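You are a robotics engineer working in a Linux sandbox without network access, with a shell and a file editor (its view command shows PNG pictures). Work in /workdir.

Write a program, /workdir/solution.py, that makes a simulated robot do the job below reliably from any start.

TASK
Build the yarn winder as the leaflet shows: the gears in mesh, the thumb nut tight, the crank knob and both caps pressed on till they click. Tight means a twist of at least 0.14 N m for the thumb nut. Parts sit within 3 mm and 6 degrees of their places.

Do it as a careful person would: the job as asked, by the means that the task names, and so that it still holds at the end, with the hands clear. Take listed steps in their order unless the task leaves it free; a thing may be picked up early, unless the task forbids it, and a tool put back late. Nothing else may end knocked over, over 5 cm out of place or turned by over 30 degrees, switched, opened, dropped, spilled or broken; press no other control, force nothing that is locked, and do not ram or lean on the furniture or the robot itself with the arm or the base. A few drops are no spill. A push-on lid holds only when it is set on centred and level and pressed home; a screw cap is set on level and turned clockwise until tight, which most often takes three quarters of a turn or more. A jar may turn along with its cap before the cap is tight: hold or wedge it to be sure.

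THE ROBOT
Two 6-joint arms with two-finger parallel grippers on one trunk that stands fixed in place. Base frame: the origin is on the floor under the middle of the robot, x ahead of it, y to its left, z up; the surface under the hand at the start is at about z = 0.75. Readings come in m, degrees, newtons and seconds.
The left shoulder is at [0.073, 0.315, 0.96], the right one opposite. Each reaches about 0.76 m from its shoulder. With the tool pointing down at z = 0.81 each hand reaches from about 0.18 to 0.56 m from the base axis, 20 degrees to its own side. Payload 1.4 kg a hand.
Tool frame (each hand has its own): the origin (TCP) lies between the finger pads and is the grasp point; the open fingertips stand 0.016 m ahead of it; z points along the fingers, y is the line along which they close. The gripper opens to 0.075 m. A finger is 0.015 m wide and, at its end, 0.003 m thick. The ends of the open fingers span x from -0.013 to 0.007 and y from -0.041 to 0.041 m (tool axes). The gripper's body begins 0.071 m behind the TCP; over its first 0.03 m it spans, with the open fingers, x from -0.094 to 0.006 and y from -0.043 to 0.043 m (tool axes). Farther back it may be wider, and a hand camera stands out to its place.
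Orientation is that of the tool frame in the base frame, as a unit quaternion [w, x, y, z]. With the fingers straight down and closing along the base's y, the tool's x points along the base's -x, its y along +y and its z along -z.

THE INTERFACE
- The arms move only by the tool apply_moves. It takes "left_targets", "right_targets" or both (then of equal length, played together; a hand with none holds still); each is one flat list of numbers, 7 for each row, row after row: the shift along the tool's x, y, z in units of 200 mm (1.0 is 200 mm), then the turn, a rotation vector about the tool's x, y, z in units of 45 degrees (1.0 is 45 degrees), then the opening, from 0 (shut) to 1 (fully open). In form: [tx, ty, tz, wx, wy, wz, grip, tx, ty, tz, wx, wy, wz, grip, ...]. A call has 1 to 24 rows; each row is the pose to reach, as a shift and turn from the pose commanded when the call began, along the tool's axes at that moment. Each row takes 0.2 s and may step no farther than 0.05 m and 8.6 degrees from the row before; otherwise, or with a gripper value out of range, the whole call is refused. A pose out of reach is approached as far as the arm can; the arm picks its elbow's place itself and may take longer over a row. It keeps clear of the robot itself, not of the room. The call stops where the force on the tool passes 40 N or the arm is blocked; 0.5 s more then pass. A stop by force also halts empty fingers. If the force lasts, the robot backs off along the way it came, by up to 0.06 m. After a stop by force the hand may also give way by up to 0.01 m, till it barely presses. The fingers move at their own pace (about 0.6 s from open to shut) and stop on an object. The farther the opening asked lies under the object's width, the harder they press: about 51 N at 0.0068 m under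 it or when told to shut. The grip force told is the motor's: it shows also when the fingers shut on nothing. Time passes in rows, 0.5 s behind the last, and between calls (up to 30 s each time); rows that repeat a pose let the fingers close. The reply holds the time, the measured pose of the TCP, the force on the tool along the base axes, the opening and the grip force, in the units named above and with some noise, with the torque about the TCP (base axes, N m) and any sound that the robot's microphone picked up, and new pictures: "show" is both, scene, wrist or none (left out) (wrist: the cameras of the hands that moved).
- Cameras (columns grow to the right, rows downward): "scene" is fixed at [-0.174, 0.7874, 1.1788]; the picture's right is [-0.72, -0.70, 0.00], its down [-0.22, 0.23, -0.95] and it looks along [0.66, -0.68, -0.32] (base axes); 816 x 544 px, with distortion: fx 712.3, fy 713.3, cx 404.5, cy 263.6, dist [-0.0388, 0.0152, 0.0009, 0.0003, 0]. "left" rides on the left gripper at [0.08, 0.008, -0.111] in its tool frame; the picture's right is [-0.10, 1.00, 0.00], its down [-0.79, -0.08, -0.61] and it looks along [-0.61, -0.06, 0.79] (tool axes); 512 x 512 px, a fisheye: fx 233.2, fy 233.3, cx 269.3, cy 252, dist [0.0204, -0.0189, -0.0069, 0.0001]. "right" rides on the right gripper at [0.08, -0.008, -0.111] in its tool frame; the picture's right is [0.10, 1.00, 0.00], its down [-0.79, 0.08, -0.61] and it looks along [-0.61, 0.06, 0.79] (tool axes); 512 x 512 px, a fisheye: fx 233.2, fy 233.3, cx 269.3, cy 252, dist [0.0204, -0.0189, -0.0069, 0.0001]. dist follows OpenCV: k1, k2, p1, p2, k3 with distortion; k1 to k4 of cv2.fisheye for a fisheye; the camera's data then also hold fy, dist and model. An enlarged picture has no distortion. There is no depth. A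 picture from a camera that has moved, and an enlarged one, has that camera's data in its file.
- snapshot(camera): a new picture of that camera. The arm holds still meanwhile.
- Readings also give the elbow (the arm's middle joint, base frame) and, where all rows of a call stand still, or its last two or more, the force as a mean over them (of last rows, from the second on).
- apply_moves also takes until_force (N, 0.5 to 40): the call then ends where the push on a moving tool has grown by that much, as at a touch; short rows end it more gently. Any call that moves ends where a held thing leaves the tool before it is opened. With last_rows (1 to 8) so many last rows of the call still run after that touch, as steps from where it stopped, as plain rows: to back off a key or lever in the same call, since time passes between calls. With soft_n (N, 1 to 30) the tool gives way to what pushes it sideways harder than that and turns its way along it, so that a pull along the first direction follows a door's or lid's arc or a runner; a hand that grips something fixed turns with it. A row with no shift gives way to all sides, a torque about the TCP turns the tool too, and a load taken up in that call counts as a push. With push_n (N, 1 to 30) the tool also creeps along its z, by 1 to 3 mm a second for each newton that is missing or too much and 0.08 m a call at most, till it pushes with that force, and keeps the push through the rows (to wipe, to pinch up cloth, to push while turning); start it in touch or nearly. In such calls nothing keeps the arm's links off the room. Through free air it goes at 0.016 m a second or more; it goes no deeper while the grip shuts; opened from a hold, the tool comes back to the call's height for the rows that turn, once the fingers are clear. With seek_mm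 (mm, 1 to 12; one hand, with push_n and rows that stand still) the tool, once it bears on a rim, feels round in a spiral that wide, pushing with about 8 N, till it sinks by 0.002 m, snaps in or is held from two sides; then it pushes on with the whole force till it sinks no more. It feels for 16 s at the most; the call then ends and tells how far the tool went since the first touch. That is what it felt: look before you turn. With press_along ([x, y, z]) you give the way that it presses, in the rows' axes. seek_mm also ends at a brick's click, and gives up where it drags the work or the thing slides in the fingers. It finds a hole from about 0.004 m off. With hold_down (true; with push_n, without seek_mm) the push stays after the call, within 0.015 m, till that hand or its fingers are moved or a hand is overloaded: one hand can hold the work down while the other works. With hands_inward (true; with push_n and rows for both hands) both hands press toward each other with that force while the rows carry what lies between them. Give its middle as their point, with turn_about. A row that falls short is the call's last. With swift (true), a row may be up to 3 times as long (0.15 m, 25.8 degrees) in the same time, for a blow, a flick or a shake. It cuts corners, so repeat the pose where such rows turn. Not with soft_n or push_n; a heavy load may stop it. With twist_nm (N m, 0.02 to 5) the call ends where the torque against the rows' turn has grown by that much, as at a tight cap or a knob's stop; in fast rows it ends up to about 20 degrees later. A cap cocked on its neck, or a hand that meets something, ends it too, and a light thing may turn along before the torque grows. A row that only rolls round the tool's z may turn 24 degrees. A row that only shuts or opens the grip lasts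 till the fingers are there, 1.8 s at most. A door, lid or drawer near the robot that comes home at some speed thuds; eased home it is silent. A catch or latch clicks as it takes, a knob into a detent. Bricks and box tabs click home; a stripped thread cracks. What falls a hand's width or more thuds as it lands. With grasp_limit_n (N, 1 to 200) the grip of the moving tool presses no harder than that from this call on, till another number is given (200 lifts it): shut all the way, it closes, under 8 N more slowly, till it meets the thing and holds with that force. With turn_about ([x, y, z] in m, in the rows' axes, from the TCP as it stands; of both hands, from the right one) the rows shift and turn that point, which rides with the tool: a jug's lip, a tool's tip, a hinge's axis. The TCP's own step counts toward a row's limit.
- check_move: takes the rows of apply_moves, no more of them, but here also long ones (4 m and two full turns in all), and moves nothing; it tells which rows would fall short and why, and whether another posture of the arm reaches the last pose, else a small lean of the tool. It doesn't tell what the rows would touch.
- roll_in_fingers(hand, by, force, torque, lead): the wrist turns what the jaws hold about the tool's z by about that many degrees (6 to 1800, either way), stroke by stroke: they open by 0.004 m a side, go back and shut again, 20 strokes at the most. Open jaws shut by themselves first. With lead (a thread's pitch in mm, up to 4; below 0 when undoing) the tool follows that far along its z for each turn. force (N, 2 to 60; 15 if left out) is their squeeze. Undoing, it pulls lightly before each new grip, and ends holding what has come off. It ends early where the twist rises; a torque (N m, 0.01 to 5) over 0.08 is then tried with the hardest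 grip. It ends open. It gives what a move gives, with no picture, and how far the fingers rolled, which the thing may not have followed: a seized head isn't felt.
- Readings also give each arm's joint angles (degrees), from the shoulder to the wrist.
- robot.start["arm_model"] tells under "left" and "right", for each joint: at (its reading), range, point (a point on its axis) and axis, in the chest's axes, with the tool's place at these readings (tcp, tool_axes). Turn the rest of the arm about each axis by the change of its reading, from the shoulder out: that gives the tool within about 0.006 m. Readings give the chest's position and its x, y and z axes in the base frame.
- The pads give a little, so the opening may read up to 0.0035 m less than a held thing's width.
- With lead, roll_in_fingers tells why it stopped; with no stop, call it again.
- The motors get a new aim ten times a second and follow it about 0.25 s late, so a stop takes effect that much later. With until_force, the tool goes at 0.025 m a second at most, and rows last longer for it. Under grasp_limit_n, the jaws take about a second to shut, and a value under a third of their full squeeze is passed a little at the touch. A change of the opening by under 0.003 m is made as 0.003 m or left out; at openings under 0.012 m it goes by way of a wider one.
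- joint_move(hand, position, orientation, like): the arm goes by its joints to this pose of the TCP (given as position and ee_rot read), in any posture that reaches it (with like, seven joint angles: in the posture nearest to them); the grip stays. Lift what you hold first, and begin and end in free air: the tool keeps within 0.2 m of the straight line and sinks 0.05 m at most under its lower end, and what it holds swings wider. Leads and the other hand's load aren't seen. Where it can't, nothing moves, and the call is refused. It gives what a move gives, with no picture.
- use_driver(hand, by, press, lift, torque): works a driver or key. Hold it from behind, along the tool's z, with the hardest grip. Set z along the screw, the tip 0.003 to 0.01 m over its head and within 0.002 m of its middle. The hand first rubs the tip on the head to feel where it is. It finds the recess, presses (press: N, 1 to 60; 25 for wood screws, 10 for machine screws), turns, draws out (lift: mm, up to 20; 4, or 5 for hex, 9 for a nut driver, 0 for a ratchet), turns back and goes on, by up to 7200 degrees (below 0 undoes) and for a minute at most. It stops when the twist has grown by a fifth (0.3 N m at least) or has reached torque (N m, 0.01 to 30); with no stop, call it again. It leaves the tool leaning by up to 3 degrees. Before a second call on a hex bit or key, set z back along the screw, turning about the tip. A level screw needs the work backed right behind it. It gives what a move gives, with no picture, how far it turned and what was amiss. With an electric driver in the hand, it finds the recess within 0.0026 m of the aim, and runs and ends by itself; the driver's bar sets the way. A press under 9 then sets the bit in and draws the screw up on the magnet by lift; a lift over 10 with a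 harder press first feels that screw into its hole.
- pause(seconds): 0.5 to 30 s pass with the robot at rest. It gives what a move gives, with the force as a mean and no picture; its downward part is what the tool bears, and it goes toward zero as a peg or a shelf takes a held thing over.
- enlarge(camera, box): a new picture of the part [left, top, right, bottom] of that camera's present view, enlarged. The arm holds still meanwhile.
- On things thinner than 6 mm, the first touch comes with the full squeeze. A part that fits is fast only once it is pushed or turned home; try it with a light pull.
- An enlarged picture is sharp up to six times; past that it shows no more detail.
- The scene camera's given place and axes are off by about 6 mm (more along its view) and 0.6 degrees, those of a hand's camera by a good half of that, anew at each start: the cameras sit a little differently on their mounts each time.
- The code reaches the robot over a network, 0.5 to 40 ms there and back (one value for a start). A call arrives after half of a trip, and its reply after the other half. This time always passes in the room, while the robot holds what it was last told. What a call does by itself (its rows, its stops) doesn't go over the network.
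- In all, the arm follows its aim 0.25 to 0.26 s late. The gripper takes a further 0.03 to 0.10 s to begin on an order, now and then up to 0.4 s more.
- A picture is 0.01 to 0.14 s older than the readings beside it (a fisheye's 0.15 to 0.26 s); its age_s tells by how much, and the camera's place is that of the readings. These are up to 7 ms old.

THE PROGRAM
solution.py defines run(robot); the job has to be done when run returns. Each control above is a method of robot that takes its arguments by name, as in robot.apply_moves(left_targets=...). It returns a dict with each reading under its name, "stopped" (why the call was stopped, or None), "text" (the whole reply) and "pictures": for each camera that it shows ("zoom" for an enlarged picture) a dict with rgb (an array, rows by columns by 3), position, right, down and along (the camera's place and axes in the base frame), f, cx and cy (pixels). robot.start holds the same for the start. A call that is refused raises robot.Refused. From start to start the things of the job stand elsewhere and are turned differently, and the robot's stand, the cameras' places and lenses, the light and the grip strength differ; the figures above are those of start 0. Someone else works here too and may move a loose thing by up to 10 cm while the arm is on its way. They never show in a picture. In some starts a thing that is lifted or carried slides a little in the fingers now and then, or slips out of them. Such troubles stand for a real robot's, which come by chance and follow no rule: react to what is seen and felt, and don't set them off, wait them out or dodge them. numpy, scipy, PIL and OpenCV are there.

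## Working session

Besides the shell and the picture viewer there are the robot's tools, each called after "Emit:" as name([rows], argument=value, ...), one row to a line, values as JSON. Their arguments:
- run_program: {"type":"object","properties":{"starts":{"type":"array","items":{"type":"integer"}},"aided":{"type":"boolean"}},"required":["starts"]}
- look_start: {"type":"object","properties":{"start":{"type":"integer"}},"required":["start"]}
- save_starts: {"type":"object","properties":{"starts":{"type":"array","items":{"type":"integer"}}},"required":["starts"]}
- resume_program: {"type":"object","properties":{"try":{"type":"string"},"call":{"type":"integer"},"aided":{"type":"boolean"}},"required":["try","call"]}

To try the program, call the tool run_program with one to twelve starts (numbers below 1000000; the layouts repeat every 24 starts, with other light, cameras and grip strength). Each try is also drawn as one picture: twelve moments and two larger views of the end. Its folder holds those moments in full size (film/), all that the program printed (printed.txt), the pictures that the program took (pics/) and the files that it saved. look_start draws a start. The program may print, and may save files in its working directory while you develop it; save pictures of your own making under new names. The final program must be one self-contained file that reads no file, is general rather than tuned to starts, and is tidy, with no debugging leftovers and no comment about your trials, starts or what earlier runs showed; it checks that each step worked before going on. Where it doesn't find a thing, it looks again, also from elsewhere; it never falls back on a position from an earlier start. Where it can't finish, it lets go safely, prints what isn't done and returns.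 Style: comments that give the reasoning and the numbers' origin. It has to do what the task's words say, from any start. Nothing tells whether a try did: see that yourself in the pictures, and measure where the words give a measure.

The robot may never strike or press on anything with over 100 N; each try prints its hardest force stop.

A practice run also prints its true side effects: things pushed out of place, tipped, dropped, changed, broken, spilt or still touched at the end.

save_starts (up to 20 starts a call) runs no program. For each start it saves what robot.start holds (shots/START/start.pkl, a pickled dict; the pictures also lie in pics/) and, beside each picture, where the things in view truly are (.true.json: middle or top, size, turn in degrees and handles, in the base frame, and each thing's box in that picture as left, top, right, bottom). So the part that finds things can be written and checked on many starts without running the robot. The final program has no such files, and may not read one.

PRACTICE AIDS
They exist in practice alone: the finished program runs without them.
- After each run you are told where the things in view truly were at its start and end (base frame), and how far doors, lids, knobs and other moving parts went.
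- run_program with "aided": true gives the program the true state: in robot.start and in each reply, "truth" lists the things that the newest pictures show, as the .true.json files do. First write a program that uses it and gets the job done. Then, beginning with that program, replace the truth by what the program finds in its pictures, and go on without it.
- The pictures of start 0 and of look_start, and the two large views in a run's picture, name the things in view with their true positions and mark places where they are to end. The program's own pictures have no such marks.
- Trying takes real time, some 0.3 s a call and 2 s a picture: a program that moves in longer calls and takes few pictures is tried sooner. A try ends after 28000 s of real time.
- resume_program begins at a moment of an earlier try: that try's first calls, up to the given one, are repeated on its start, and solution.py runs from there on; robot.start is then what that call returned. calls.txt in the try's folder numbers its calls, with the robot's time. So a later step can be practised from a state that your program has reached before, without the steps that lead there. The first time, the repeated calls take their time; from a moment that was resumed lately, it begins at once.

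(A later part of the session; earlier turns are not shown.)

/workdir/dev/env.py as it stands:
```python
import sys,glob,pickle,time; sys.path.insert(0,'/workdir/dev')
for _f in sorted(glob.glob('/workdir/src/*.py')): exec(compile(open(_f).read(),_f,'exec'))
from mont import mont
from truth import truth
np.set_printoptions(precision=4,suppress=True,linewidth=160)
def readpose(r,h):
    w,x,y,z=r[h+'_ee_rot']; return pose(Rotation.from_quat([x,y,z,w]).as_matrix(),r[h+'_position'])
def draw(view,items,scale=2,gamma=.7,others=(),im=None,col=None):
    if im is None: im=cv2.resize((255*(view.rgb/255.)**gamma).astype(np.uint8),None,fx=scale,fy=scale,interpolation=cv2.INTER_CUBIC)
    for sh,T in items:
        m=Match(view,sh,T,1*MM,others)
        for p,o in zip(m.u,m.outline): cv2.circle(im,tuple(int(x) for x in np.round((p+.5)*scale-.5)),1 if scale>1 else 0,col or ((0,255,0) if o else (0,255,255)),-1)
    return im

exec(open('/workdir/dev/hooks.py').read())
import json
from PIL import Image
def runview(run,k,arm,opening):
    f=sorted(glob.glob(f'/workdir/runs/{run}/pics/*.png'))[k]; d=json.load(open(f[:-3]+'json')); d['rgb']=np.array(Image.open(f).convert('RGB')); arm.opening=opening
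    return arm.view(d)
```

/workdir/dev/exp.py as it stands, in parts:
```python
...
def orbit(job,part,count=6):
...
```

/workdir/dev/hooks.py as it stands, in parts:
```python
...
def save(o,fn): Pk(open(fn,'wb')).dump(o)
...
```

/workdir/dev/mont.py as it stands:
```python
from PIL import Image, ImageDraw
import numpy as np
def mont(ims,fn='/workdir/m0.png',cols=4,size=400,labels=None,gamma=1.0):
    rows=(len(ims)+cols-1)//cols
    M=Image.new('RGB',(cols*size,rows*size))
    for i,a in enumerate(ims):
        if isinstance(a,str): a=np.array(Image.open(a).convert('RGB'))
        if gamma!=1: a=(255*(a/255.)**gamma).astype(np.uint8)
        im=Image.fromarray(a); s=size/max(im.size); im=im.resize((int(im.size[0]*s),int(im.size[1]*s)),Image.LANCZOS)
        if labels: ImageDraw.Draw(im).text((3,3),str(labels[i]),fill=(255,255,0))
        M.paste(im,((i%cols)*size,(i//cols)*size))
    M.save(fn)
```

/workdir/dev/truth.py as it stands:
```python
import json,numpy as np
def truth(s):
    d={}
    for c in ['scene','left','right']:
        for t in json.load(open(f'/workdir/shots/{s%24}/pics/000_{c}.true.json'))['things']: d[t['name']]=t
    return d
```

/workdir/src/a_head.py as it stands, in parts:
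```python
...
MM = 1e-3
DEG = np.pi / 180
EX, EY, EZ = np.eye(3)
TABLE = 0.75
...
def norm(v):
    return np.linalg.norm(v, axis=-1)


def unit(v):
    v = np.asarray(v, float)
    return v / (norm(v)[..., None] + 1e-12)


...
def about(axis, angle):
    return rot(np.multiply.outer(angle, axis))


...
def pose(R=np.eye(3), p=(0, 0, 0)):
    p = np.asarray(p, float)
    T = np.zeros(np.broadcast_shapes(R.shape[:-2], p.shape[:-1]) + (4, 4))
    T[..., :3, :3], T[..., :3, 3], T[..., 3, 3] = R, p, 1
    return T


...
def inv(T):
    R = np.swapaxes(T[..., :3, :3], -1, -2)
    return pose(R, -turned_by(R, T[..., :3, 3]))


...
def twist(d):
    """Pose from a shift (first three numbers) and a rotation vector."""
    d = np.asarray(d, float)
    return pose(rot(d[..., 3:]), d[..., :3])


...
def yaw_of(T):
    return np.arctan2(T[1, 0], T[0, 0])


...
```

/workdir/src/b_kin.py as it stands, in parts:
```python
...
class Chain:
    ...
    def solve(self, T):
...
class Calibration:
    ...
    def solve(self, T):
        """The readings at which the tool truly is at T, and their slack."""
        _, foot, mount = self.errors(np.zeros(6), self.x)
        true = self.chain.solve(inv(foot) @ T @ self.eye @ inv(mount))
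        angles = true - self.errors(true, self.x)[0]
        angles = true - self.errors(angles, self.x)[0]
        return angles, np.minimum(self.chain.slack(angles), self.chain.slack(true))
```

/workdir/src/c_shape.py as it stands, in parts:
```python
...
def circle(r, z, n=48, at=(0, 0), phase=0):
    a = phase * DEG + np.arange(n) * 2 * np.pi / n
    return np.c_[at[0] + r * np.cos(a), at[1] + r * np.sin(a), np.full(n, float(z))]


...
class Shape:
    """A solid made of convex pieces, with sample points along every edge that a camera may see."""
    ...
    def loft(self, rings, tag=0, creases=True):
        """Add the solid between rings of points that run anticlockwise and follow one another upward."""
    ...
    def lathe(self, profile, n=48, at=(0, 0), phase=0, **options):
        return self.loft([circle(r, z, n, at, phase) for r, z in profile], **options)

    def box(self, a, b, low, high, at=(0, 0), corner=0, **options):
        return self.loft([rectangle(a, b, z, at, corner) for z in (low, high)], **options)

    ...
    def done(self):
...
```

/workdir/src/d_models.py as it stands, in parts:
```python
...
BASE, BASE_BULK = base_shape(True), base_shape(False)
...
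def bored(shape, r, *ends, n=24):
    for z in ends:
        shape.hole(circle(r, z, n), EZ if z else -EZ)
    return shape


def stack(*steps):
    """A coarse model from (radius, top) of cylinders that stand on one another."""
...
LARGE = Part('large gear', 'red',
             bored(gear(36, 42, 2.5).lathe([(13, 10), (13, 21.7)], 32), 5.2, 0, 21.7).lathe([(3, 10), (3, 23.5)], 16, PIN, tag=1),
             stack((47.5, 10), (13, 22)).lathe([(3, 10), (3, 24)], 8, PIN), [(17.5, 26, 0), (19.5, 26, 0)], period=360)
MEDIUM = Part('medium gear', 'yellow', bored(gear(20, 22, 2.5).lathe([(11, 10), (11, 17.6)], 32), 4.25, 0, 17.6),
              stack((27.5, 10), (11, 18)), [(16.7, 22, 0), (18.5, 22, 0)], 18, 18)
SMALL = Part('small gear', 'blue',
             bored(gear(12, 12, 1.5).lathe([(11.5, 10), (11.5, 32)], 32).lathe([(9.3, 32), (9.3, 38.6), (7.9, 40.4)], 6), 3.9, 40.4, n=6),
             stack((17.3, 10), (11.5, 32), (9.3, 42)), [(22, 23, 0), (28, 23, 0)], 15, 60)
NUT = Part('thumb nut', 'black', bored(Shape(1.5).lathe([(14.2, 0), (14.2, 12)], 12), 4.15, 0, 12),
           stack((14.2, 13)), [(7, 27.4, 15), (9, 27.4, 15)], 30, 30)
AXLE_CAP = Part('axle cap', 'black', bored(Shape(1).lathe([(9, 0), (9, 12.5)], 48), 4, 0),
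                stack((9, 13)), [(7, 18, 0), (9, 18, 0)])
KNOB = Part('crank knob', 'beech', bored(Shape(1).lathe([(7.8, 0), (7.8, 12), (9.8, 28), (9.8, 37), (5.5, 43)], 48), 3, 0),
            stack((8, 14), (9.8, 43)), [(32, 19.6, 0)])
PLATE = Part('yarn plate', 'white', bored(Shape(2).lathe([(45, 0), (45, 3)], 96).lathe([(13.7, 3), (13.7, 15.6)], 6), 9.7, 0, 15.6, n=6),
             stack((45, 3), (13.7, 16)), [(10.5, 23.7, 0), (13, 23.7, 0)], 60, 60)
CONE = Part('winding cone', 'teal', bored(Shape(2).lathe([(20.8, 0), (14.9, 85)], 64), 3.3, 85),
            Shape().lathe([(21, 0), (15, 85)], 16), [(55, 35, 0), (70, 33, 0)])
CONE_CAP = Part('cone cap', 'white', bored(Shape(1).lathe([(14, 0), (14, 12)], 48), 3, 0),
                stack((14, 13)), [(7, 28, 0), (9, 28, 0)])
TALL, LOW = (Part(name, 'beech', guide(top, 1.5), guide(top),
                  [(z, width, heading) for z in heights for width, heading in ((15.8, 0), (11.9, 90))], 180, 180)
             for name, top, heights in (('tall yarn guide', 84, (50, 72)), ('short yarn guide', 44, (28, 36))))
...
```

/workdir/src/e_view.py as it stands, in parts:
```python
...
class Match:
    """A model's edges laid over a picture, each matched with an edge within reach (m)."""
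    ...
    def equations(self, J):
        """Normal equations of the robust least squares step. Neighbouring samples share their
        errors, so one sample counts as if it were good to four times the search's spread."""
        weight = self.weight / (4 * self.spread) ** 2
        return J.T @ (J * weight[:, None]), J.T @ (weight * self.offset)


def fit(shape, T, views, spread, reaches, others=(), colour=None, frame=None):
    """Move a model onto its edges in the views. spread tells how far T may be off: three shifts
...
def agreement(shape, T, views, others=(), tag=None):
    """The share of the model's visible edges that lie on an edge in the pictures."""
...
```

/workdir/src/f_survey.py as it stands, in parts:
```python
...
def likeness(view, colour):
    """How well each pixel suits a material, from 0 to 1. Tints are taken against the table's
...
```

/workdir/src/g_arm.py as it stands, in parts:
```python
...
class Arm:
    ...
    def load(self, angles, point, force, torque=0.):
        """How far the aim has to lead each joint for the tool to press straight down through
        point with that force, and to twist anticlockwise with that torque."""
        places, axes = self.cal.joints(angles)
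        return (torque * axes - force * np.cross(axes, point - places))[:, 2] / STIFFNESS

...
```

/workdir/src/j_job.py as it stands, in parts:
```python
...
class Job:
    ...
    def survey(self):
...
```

Emit:
run_program(starts=[3,17,23], aided=true)

```text
start 3: the program ran to its end; ended at 635 s after 275 calls; force stops 0; side effects: none; picture: runs/018_start3/film.png
truly, at the start (base frame, m): yarn winder base middle [0.506, -0.036, 0.827], turned -53.0 degrees; large gear middle [0.567, 0.285, 0.77], turned -90.0 degrees; medium gear middle [0.493, 0.164, 0.767], turned -87.0 degrees; small gear middle [0.427, 0.173, 0.779], turned 89.0 degrees; yarn plate middle [0.439, -0.412, 0.766], turned 43.0 degrees; winding cone middle [0.592, -0.26, 0.8], turned -36.0 degrees; tall yarn guide middle [0.602, -0.326, 0.814], turned -90.0 degrees; short yarn guide middle [0.602, -0.386, 0.794], turned -90.0 degrees; thumb nut middle [0.419, 0.336, 0.765], turned 3.0 degrees; axle cap middle [0.439, 0.284, 0.764], turned -9.0 degrees; crank knob middle [0.393, 0.286, 0.768], turned 40.0 degrees; cone cap middle [0.55, -0.323, 0.764], turned -158.0 degrees; cone board middle [0.507, -0.316, 0.762], turned -90.0 degrees; gear board middle [0.505, 0.245, 0.754], turned -90.0 degrees
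truly, at the end (base frame, m): yarn winder base middle [0.506, -0.036, 0.827], turned -53.0 degrees; large gear middle [0.567, 0.285, 0.77], turned -90.0 degrees; medium gear middle [0.493, 0.164, 0.767], turned -87.0 degrees; small gear middle [0.427, 0.173, 0.779], turned 89.0 degrees; yarn plate middle [0.439, -0.412, 0.766], turned 43.0 degrees; winding cone middle [0.592, -0.26, 0.8], turned -36.0 degrees; tall yarn guide middle [0.602, -0.326, 0.814], turned -90.0 degrees; short yarn guide middle [0.602, -0.386, 0.794], turned -90.0 degrees; thumb nut middle [0.419, 0.336, 0.765], turned 3.0 degrees; axle cap middle [0.439, 0.284, 0.764], turned -9.0 degrees; crank knob middle [0.393, 0.286, 0.768], turned 40.0 degrees; cone cap middle [0.55, -0.323, 0.764], turned -158.0 degrees; cone board middle [0.507, -0.316, 0.762], turned -90.0 degrees; yarn winder leaflet middle [0.766, -0.096, 0.883], turned -88.0 degrees; gear board middle [0.505, 0.245, 0.754], turned -90.0 degrees
survey 0.9262564584311883
[checkpoint 38  60 s]

start 17: the program ran to its end; ended at 261 s after 121 calls; force stops 0; side effects: none; picture: runs/018_start17/film.png
truly, at the start (base frame, m): yarn winder base middle [0.485, -0.049, 0.827], turned -87.0 degrees; large gear middle [0.512, 0.358, 0.768], turned 147.0 degrees; medium gear middle [0.479, 0.165, 0.767], turned 7.0 degrees; small gear middle [0.54, 0.18, 0.779], turned -90.0 degrees; yarn plate middle [0.407, -0.329, 0.766], turned 99.0 degrees; winding cone middle [0.629, -0.261, 0.768], turned -88.0 degrees; tall yarn guide middle [0.548, -0.333, 0.814], turned -86.0 degrees; short yarn guide middle [0.552, -0.393, 0.794], turned -86.0 degrees; thumb nut middle [0.355, 0.282, 0.765], turned 163.0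 degrees; axle cap middle [0.362, 0.361, 0.759], turned 3.0 degrees; crank knob middle [0.373, 0.114, 0.76], turned 167.0 degrees; cone cap middle [0.317, -0.33, 0.761], turned -79.0 degrees; gear board middle [0.455, 0.245, 0.754], turned -90.0 degrees; cone board middle [0.453, -0.329, 0.762], turned -86.0 degrees
truly, at the end (base frame, m): yarn winder base middle [0.461, -0.031, 0.827], turned -87.0 degrees; large gear middle [0.512, 0.358, 0.768], turned 147.0 degrees; medium gear middle [0.479, 0.165, 0.767], turned 7.0 degrees; small gear middle [0.54, 0.18, 0.779], turned -90.0 degrees; yarn plate middle [0.407, -0.329, 0.766], turned 99.0 degrees; winding cone middle [0.629, -0.261, 0.768], turned -88.0 degrees; tall yarn guide middle [0.548, -0.333, 0.814], turned -86.0 degrees; short yarn guide middle [0.552, -0.393, 0.794], turned -86.0 degrees; thumb nut middle [0.355, 0.282, 0.765], turned 163.0 degrees; axle cap middle [0.362, 0.361, 0.759], turned 3.0 degrees; crank knob middle [0.373, 0.114, 0.76], turned 167.0 degrees; cone cap middle [0.317, -0.33, 0.761], turned -79.0 degrees; cone board middle [0.453, -0.329, 0.762], turned -86.0 degrees; gear board middle [0.455, 0.245, 0.754], turned -90.0 degrees
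survey 0.7010604948976189
[checkpoint 38  62 s]

start 23: the program ran to its end; ended at 159 s after 79 calls; force stops 0; side effects: none; picture: runs/018_start23/film.png
truly, at the start (base frame, m): yarn winder base middle [0.492, -0.109, 0.827], turned -176.0 degrees; large gear middle [0.555, 0.328, 0.77], turned -148.0 degrees; medium gear middle [0.485, 0.173, 0.767], turned -131.0 degrees; small gear middle [0.568, 0.193, 0.779], turned 72.0 degrees; yarn plate middle [0.468, -0.426, 0.766], turned 13.0 degrees; winding cone middle [0.639, -0.268, 0.8], turned -72.0 degrees; tall yarn guide middle [0.639, -0.346, 0.814], turned -93.0 degrees; short yarn guide middle [0.635, -0.406, 0.794], turned -93.0 degrees; thumb nut middle [0.423, 0.253, 0.765], turned -44.0 degrees; axle cap middle [0.451, 0.383, 0.756], turned -171.0 degrees; crank knob middle [0.387, 0.201, 0.767], turned 173.0 degrees; cone cap middle [0.443, -0.3, 0.764], turned -170.0 degrees; gear board middle [0.496, 0.248, 0.754], turned -86.0 degrees; cone board middle [0.544, -0.331, 0.762], turned -93.0 degrees
truly, at the end (base frame, m): yarn winder base middle [0.492, -0.109, 0.827], turned -176.0 degrees; large gear middle [0.555, 0.328, 0.77], turned -148.0 degrees; medium gear middle [0.485, 0.173, 0.767], turned -131.0 degrees; small gear middle [0.568, 0.193, 0.779], turned 72.0 degrees; yarn plate middle [0.468, -0.426, 0.766], turned 13.0 degrees; winding cone middle [0.639, -0.268, 0.8], turned -72.0 degrees; tall yarn guide middle [0.639, -0.346, 0.814], turned -93.0 degrees; short yarn guide middle [0.635, -0.406, 0.794], turned -93.0 degrees; thumb nut middle [0.423, 0.253, 0.765], turned -44.0 degrees; axle cap middle [0.451, 0.383, 0.756], turned -171.0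 degrees; crank knob middle [0.387, 0.201, 0.767], turned 173.0 degrees; cone cap middle [0.443, -0.3, 0.764], turned -170.0 degrees; gear board middle [0.496, 0.248, 0.754], turned -86.0 degrees
survey 0.9125472762258643
[checkpoint 38  60 s]
```

```bash
cd /workdir && export OMP_NUM_THREADS=1
cat > dev/t.py <<'E'
exec(open('/workdir/dev/env.py').read())
O=load('runs/018_start3/orbit.pkl'); ims=[]
for n in ['large gear','medium gear','small gear','thumb nut','axle cap','yarn plate']:
    vs=O[n][1]; vs=sorted(vs,key=lambda v:unit(v.pose[:3,3]-O[n][0][0])[2]); print(n,[round(float(np.arcsin(unit(v.pose[:3,3]-O[n][0][0])[2])/DEG)) for v in vs],[round(float(norm(v.pose[:3,3]-O[n][0][0])),3) for v in vs])
    ims+=[vs[0].rgb[::-1,::-1],vs[-2].rgb[::-1,::-1]]
mont(ims,cols=4,size=460,gamma=.6)
E
python3 dev/t.py
```

```text
large gear [6, 7, 16, 37, 47, 82] [0.179, 0.178, 0.179, 0.178, 0.178, 0.18]
medium gear [6, 7, 17, 27, 37, 83] [0.159, 0.159, 0.158, 0.198, 0.198, 0.2]
small gear [7, 7, 7, 27, 27, 76] [0.157, 0.157, 0.197, 0.197, 0.156, 0.156]
thumb nut [7, 7, 26, 27, 46, 82] [0.191, 0.19, 0.15, 0.15, 0.191, 0.191]
axle cap [6, 6, 7, 36, 46, 76] [0.151, 0.19, 0.19, 0.189, 0.19, 0.15]
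yarn plate [7, 7, 7, 17, 47, 66] [0.216, 0.178, 0.175, 0.175, 0.176, 0.176]
```

View /workdir/m0.png

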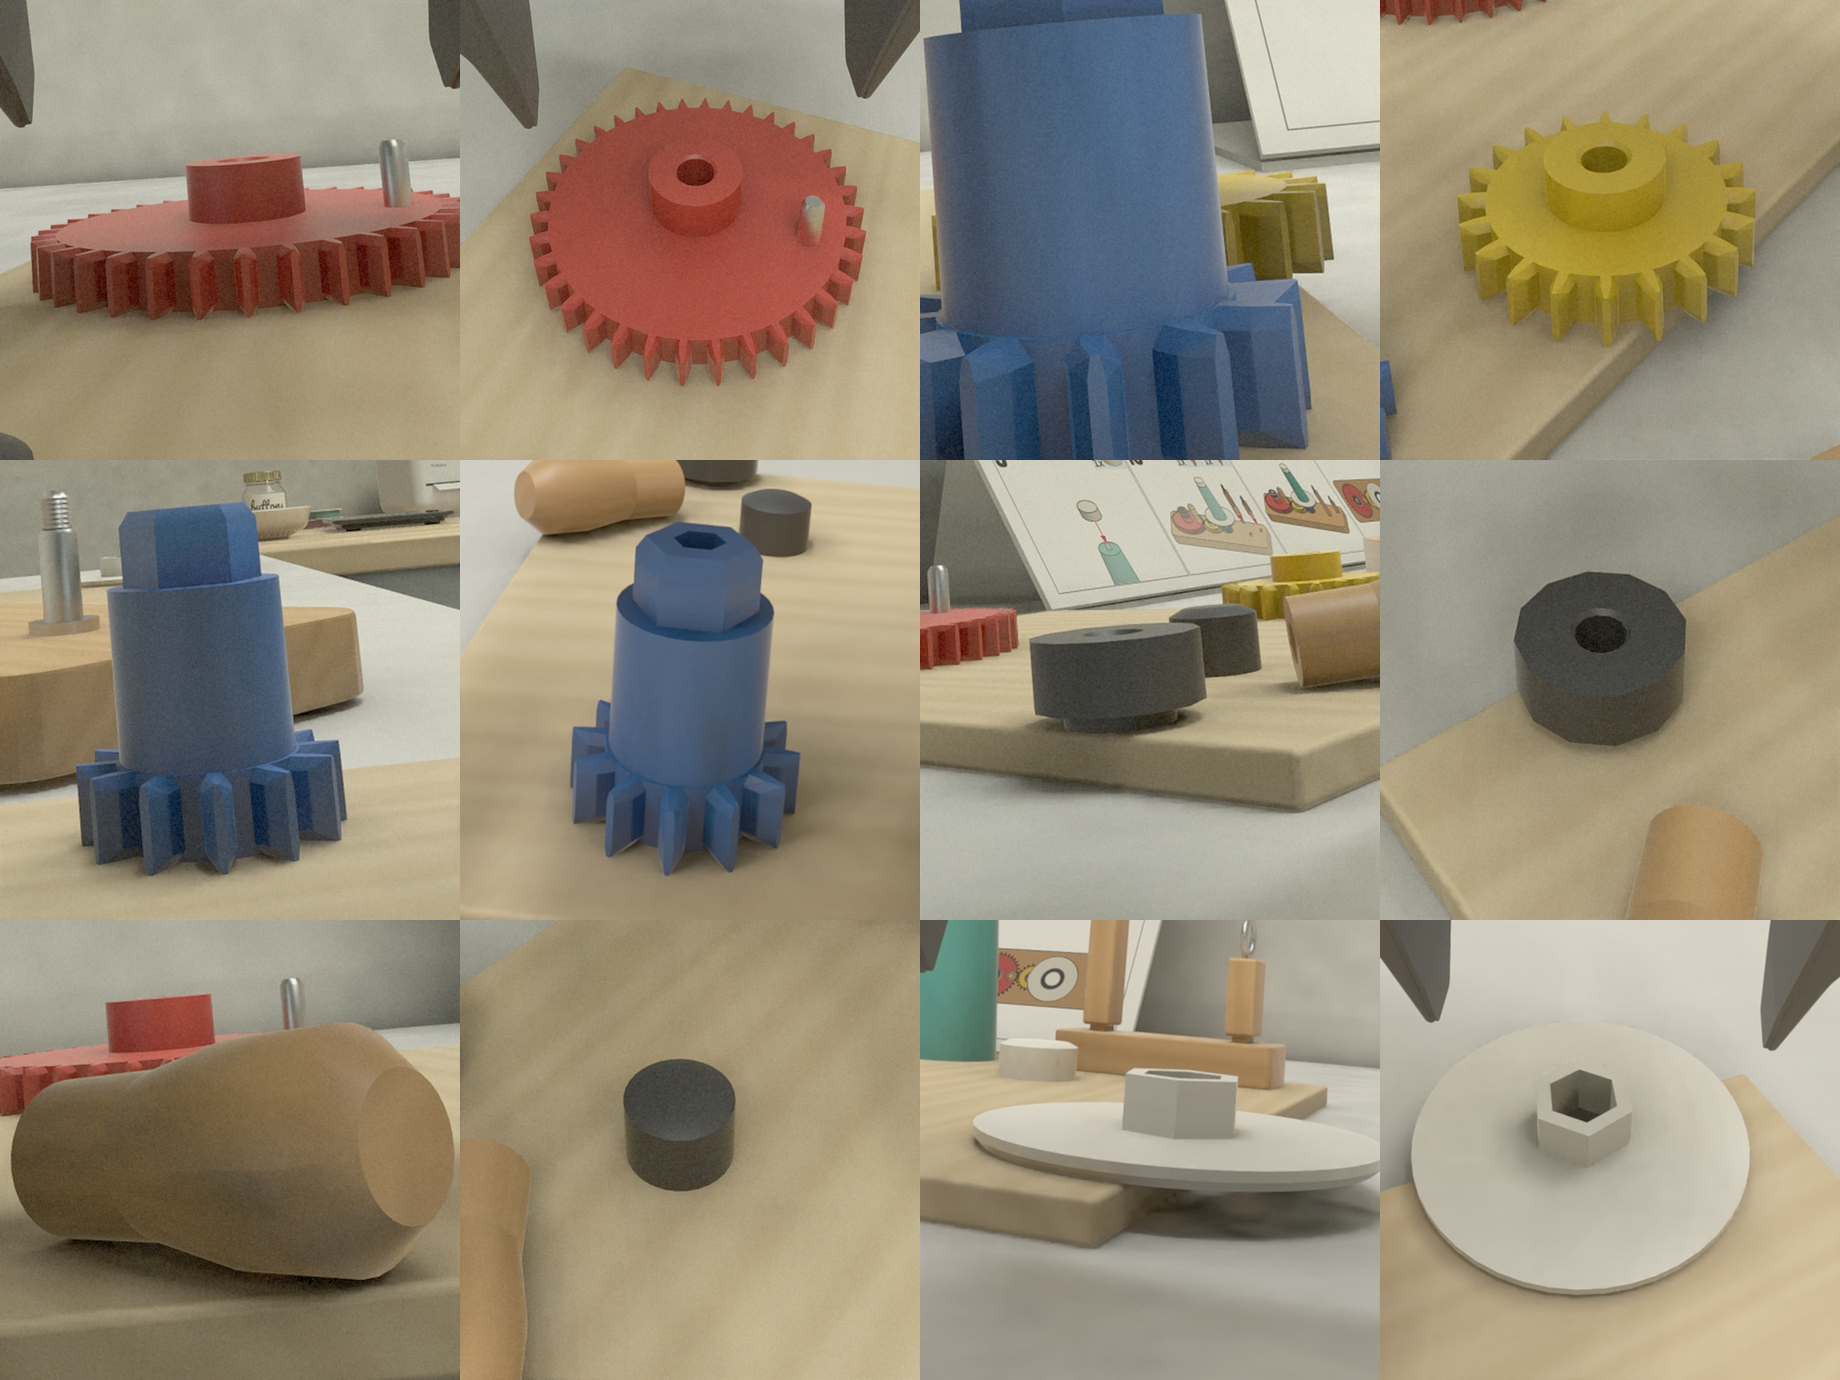

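```bash
cd /workdir && export OMP_NUM_THREADS=1 && cat > dev/t.py <<'E'
exec(open('/workdir/dev/env.py').read())
ims=[]
def el(v,c): return unit(v.pose[:3,3]-c)
O=load('runs/018_start3/orbit.pkl')
for n,ks in [('winding cone',[0,4]),('cone cap',[0,4]),('tall yarn guide',[0,3]),('short yarn guide',[0,1,3]),('crank knob',[0,1,5])]:
    vs=sorted(O[n][1],key=lambda v:el(v,O[n][0][0])[2]); ims+=[vs[k].rgb[::-1,::-1] for k in ks]
mont(ims,cols=6,size=320,gamma=.6); ims=[]
for r,n in [(17,'winding cone'),(17,'axle cap'),(23,'axle cap')]:
    O=load(f'runs/018_start{r}/orbit.pkl'); vs=sorted(O[n][1],key=lambda v:el(v,O[n][0][0])[2]); ims+=[v.rgb[::-1,::-1] for v in vs]
mont(ims,'/workdir/m1.png',cols=6,size=280,gamma=.6)
E
python3 dev/t.py
```

```text
(no output)
```

View /workdir/m0.png

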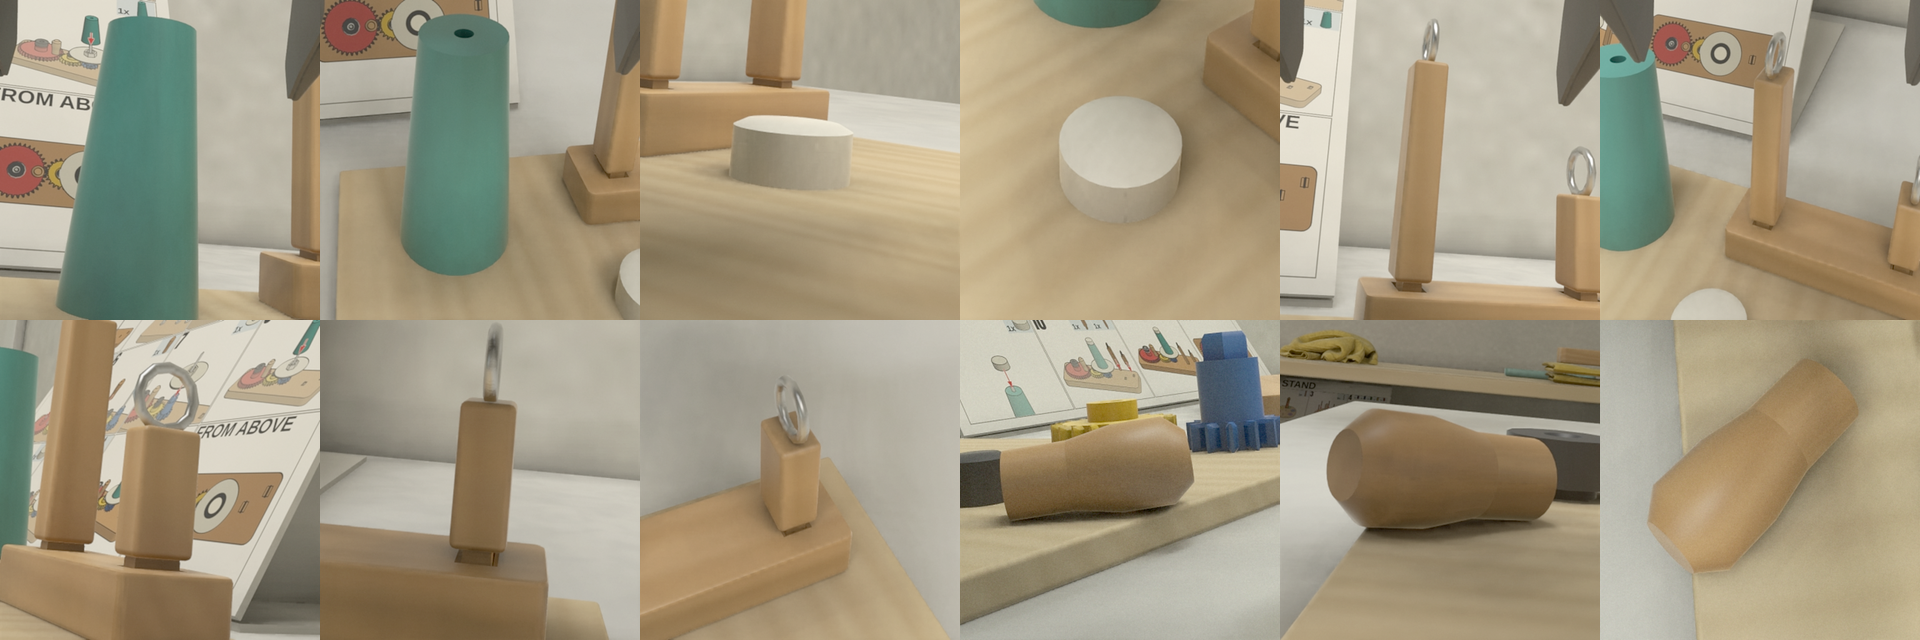

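View /workdir/m1.png

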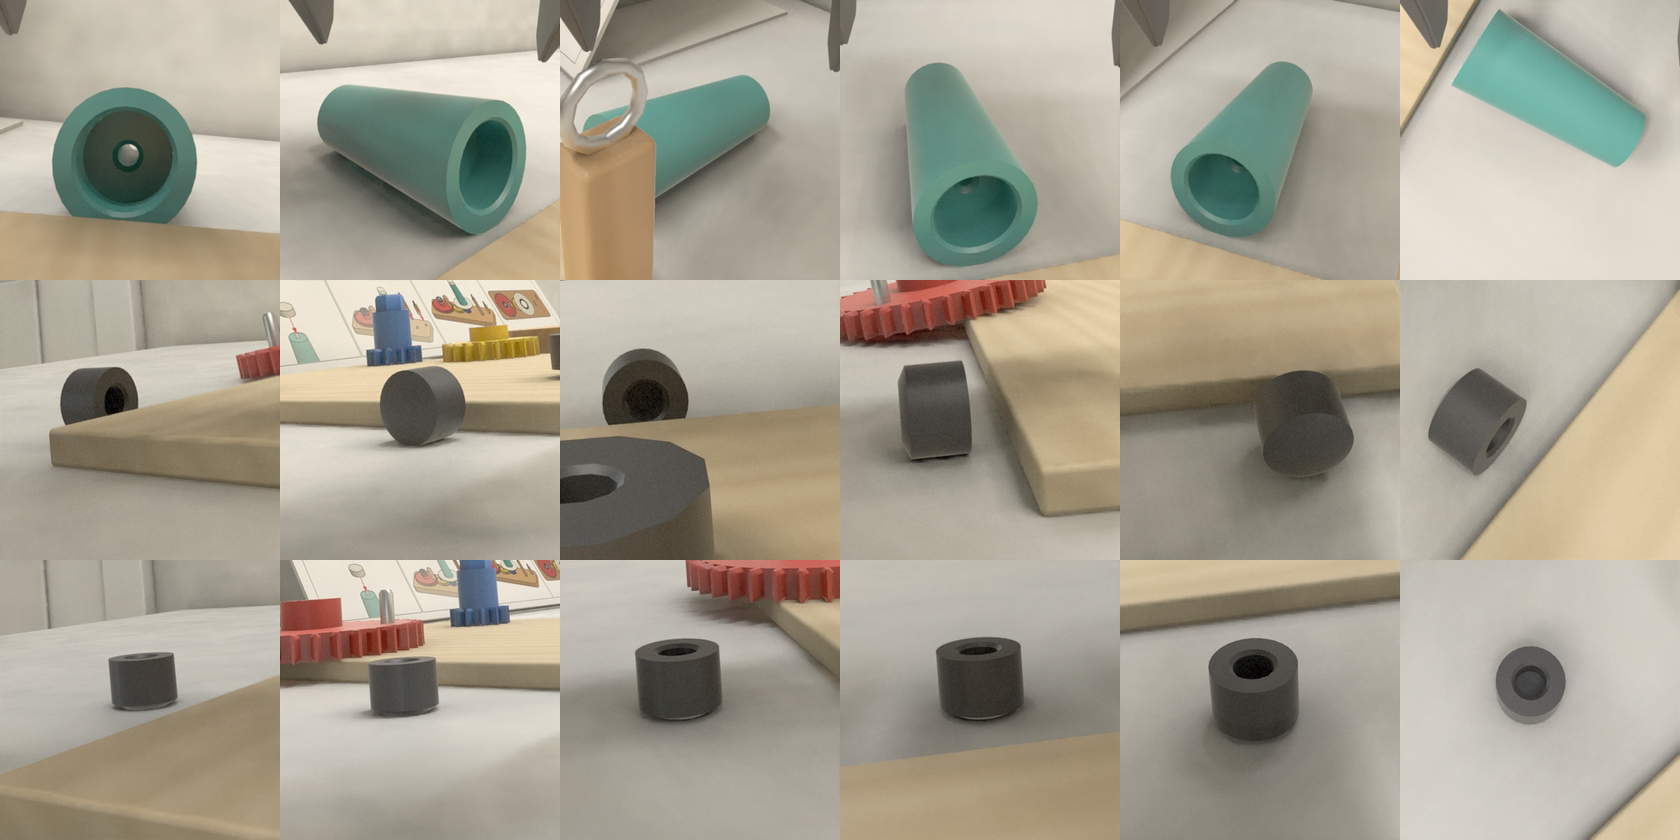

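```bash
cd /workdir && export OMP_NUM_THREADS=1 && cat > dev/fitparts.py <<'E'
exec(open('/workdir/dev/env.py').read())
import inspect
def gear2(count,root,step,tip,mid,w,wt,z0,z1,z2,z3,nar,h):
    shape=Shape(step).lathe([(root,0),(root,h)],2*count,creases=count>12)
    tooth=np.array([(-.3,-w),(mid,-w),(tip,-wt),(tip,wt),(mid,w),(-.3,w)])
    for turn in about(EZ,np.arange(count)*2*np.pi/count):
        shape.loft([np.c_[tooth*[1,width]+[root,0],[z]*6]@turn.T for z,width in((z0,nar),(z1,1),(z2,1),(z3,nar))],creases=False)
    return shape
def large(root=42,tip=5.1,mid=2.5,w=1.7,wt=.5,z1=1.5,z2=8.5,z3=10,nar=.3,h=10,r=13,H=22,rb=5.2,px=33,pr=3,ph=23.5):
    return bored(gear2(36,root,2.5,tip,mid,w,wt,0,z1,z2,z3,nar,h).lathe([(r,h),(r,H)],32),rb,H).lathe([(pr,h),(pr,ph-1),(pr-.8,ph)],16,(px,0),tag=1)
def medium(root=22,tip=5.1,mid=2.5,w=1.7,wt=.5,z1=1.5,z2=8.5,z3=10,nar=.3,h=10,r=11,H=18,rb=4.3):
    return bored(gear2(20,root,1.5,tip,mid,w,wt,0,z1,z2,z3,nar,h).lathe([(r,h),(r,H)],32),rb,H)
def small(root=12,tip=5.1,mid=2.5,w=1.7,wt=.5,z1=1.5,z2=8.5,z3=10,nar=.3,h=10,r=11,H=32,rh=9.24,zh=40.6,rt=8,Z=42,ph=0.):
    return gear2(12,root,1.,tip,mid,w,wt,0,z1,z2,z3,nar,h).lathe([(r,h),(r,H)],32).lathe([(rh,H),(rh,zh),(rt,Z)],6,phase=ph)
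def nut(rc=9,zc=3,r=14,H=14,rb=4.2): return bored(Shape(1).lathe([(rc,0),(rc,zc)],32).lathe([(r,zc),(r,H)],12),rb,H)
def acap(r=9,z=11.5,rt=5.5,H=13,rb=4.3): return bored(Shape(1).lathe([(r,0),(r,z),(rt,H)],48),rb,0)
def ccap(r=14,z=11.5,rt=9,H=13): return Shape(1).lathe([(r,0),(r,z),(rt,H)],48)
def knob(r0=7.5,z1=13,r1=7.5,r2=9.2,r3=10,z4=37,r4=9.6,r5=5.5,H=43): return Shape(1).lathe([(r0,0),(r1,z1),(r2,22),(r3,30),(r4,z4),(r5,H)],48)
def plate(r0=43,z1=2,r=45,z2=4,rh=13.8,H=16,rb=9.7): return bored(Shape(2).lathe([(r0,0),(r,z1),(r,z2)],96).lathe([(rh,z2),(rh,H)],6),rb,H,n=6)
def cone(r0=21,r1=15,H=85,rb=3.4,rp=15): return bored(bored(Shape(2).lathe([(r0,0),(r1,H)],64),rb,H),rp,0,n=48)
def gd(top,a,b,ta,tb,zt,R,zc,rw):
    shape=Shape(1.5).box(ta,tb,11.5,zt,tag=2).box(a,b,zt,top,corner=1.2,creases=False)
    wire=[(circle(rw,0,8)+[0,R,0])@about(EX,t).T+[0,0,top+zc] for t in np.linspace(-60,240,11)*DEG]
    for pair in zip(wire,wire[1:]): shape.loft(pair,tag=1,creases=False)
    return shape
def tall(top=85,a=12,b=16,ta=6,tb=12,zt=14,R=8,zc=9,rw=1.5): return gd(top,a,b,ta,tb,zt,R,zc,rw)
def low(top=45,a=12,b=16,ta=6,tb=12,zt=14,R=8,zc=9,rw=1.5): return gd(top,a,b,ta,tb,zt,R,zc,rw)
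CASES={'large':(large,LARGE,3),'medium':(medium,MEDIUM,3),'small':(small,SMALL,3),'nut':(nut,NUT,3),'acap':(acap,AXLE_CAP,3),'acap17':(acap,AXLE_CAP,17),'acap23':(acap,AXLE_CAP,23),'ccap':(ccap,CONE_CAP,3),'knob':(knob,KNOB,3),'plate':(plate,PLATE,3),'cone':(cone,CONE,3),'cone17':(cone,CONE,17),'tall':(tall,TALL,3),'low':(low,LOW,3)}
ims=[]; O={}
for name in sys.argv[1:]:
    mk,part,run=CASES[name]
    if run not in O: O[run]=load(f'runs/018_start{run}/orbit.pkl'),load(f'runs/018_start{run}/job38.pkl')
    (c,yaw,tilt),views=O[run][0][part.name]; job=O[run][1]; ob=[(p.shape,T) for p,T in job.places.items() if p is not part and job.true[p][2]<5]+[(f.bulk,f.pose) for f in job.fixtures]
    if name=='medium': ob.append((Shape().lathe([(14,0),(14,45)],16).done(),job.places[SMALL]))
    if name in('acap','nut'): ob.append((Shape().lathe([(18,0),(18,22)],16).done(),pose(p=job.true[KNOB][0]-.011*EZ)))
    G={k:float(p.default) for k,p in inspect.signature(mk).parameters.items()}; G0=dict(G); S=mk(**G).done(); keys=list(G)
    if 20<tilt<150: Rs=[about(EZ,a*DEG)@about(EY,tilt*DEG) for a in range(0,360,15)]
    else: Rs=[about(EZ,(yaw+a)*DEG)@about(EX,tilt*DEG) for a in ({'large':[0,90,180,270,5,95,185,275],'medium':np.arange(0,18,3),'small':np.arange(0,60,5),'nut':np.arange(0,30,5),'plate':np.arange(0,60,6)}.get(name,[0]))]
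    def trial(R):
        T=pose(R,c)@pose(p=(0,0,-S.high[2]/2)); r=[fit(S,T,[v],[.002]*3+[.01,.01,.02] if tilt<20 else [.002]*3+[.1]*3,(3,2,1.5,1),ob,part.colour) for v in views]
        return sum(q+(agreement(S,t,[v],ob,1) if name=='large' else 0) for (t,q),v in zip(r,views)),T
    T=max(map(trial,Rs),key=lambda r:r[0])[1]; P0=[v.pose for v in views]; n=len(keys); rest=np.zeros((len(views),6))
    for reach in (3,2.5,2,2,1.5,1.5,1,1,1,.7,.7,.7,.5,.5,.5):
        S=mk(**G).done(); dP=[(mk(**{**G,k:G[k]+1e-5}).done().points-S.points)/1e-5 for k in keys]
        sp=np.r_[[1. if reach<2.2 else .05]*n,[.003]*3,[.1,.1,.1],np.tile([.001]*3+[.15*DEG]*3,len(views))]; H=np.diag(sp**-2); b=-np.r_[[G[k]-G0[k] for k in keys],np.zeros(6),rest.ravel()]/sp**2
        for i,v in enumerate(views):
            m=Match(v,S,T,reach*MM,ob,likeness(v,part.colour) if reach>1.2 else None)
            Js=np.stack([(m.by_thing[:,:3]*d[m.index]).sum(1) for d in dP],1); cc=np.r_[np.arange(n+6),n+6+6*i+np.arange(6)]
            dH,db=m.equations(np.c_[Js,m.by_thing,m.by_camera]); H[np.ix_(cc,cc)]+=dH; b[cc]+=db
        d=np.linalg.solve(H,b)
        for k,x in zip(keys,d): G[k]+=x
        T=T@twist(d[n:n+6]); rest+=d[n+6:].reshape(-1,6)
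        for v,P,r in zip(views,P0,rest): v.pose=P@twist(r)
    S=mk(**G).done(); sd=np.sqrt(np.diag(np.linalg.inv(H)))
    print(name,' '.join(f'{k}={G[k]:.2f}'+('?' if s>.3 else '') for k,s in zip(keys,sd)),'| q',np.round([agreement(S,T,[v],ob) for v in views],2),'z',round((T[2,3]-TABLE)*1e3,1),'yaw',round((yaw_of(T)/DEG-yaw),1),flush=True)
    vs=sorted(views,key=lambda v:-agreement(S,T,[v],ob)); ims+=[draw(v,[(S,T)],1,others=ob)[::-1,::-1] for v in (vs[0],vs[3])]
mont(ims,cols=4,size=450)
E
(python3 dev/fitparts.py large medium small nut acap plate > /tmp/a.txt 2>&1; cp m0.png m1.png) ; python3 dev/fitparts.py acap17 acap23 ccap knob cone cone17 tall low; cat /tmp/a.txt
```

```text
acap17 r=9.16 z=11.65 rt=5.54? H=13.09? rb=4.44 | q [0.64 0.41 0.58 0.34 0.28 0.56] z 8.8 yaw -86.3
acap23 r=9.12 z=11.70 rt=5.64? H=13.34 rb=4.21 | q [0.48 0.82 0.82 0.89 0.64 0.54] z 12.5 yaw 1.7
ccap r=14.10 z=11.32? rt=9.41? H=13.18? | q [0.87 0.95 0.84 0.59 0.95 0.95] z 6.5 yaw 0.8
knob r0=7.47 z1=12.98? r1=7.71 r2=9.33 r3=9.79 z4=37.05? r4=9.84 r5=5.46 H=43.14? | q [0.47 0.45 0.48 0.46 0.4  0.28] z 16.5 yaw 19.5
cone r0=20.99? r1=15.04 H=85.00? rb=3.32 rp=15.00? | q [0.92 0.92 0.94 0.9  0.94 0.81] z 6.4 yaw 2.2
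cone17 r0=21.03? r1=15.01 H=84.99? rb=3.29 rp=15.00? | q [0.22 0.23 0.05 0.2  0.23 0.3 ] z 20.1 yaw 85.7
tall top=85.01? a=11.91 b=16.11 ta=5.98? tb=12.14? zt=14.22 R=8.08 zc=9.21? rw=1.24 | q [0.41 0.36 0.61 0.05 0.59 0.31] z 11.6 yaw -3.9
low top=44.58 a=11.71 b=15.98 ta=5.99? tb=12.07? zt=14.40 R=8.15 zc=9.20 rw=1.43 | q [0.72 0.78 0.44 0.5  0.54 0.56] z 11.4 yaw -0.5
large root=42.28 tip=5.16 mid=2.20 w=1.79 wt=0.59 z1=1.50? z2=8.38? z3=9.95? nar=0.53 h=10.01? r=13.11 H=21.98? rb=5.18 px=33.11 pr=3.01 ph=23.68? | q [0.82 0.35 0.95 0.48 0.88 0.9 ] z 6.4 yaw -0.3
medium root=22.16 tip=5.14 mid=2.20? w=1.90 wt=0.68 z1=1.50? z2=8.44? z3=10.12 nar=0.44 h=10.10 r=11.08 H=18.14 rb=4.19 | q [0.83 0.46 0.33 0.88 0.39 0.9 ] z 6.3 yaw -0.3
small root=12.02 tip=5.16 mid=2.19? w=1.91 wt=0.66 z1=1.50? z2=8.50? z3=10.11? nar=0.42 h=10.09? r=11.48 H=32.03? rh=9.26 zh=40.36? rt=7.88 Z=42.01? ph=-0.10? | q [0.91 0.47 0.45 0.52 0.95 0.93] z 6.7 yaw 29.8
nut rc=9.08? zc=3.00? r=14.05 H=14.00? rb=4.26 | q [0.86 0.55 0.85 0.48 0.91 0.37] z 8.1 yaw -0.3
acap r=9.12 z=11.42? rt=5.87? H=13.08? rb=4.30? | q [0.   0.93 0.91 0.92 0.91 0.53] z 6.3 yaw -1.6
plate r0=42.74? z1=2.02? r=45.23 z2=4.04 rh=13.98 H=16.03 rb=9.66 | q [0.6  0.73 0.78 0.89 0.87 0.44] z 7.0 yaw 29.6
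```

```bash
cd /workdir && python3 -c "
from PIL import Image
a=Image.open('m1.png'); b=Image.open('m0.png')
M=Image.new('RGB',(1800,900)); 
for k,(im,i) in enumerate([(a,1),(a,3),(a,5),(a,7),(b,6),(b,7),(b,11),(b,15)]): M.paste(im.crop((i%4*450,i//4*450,i%4*450+450,i//4*450+450)),(k%4*450,k//4*450))
M.save('m0.png')"
```

```text
(no output)
```

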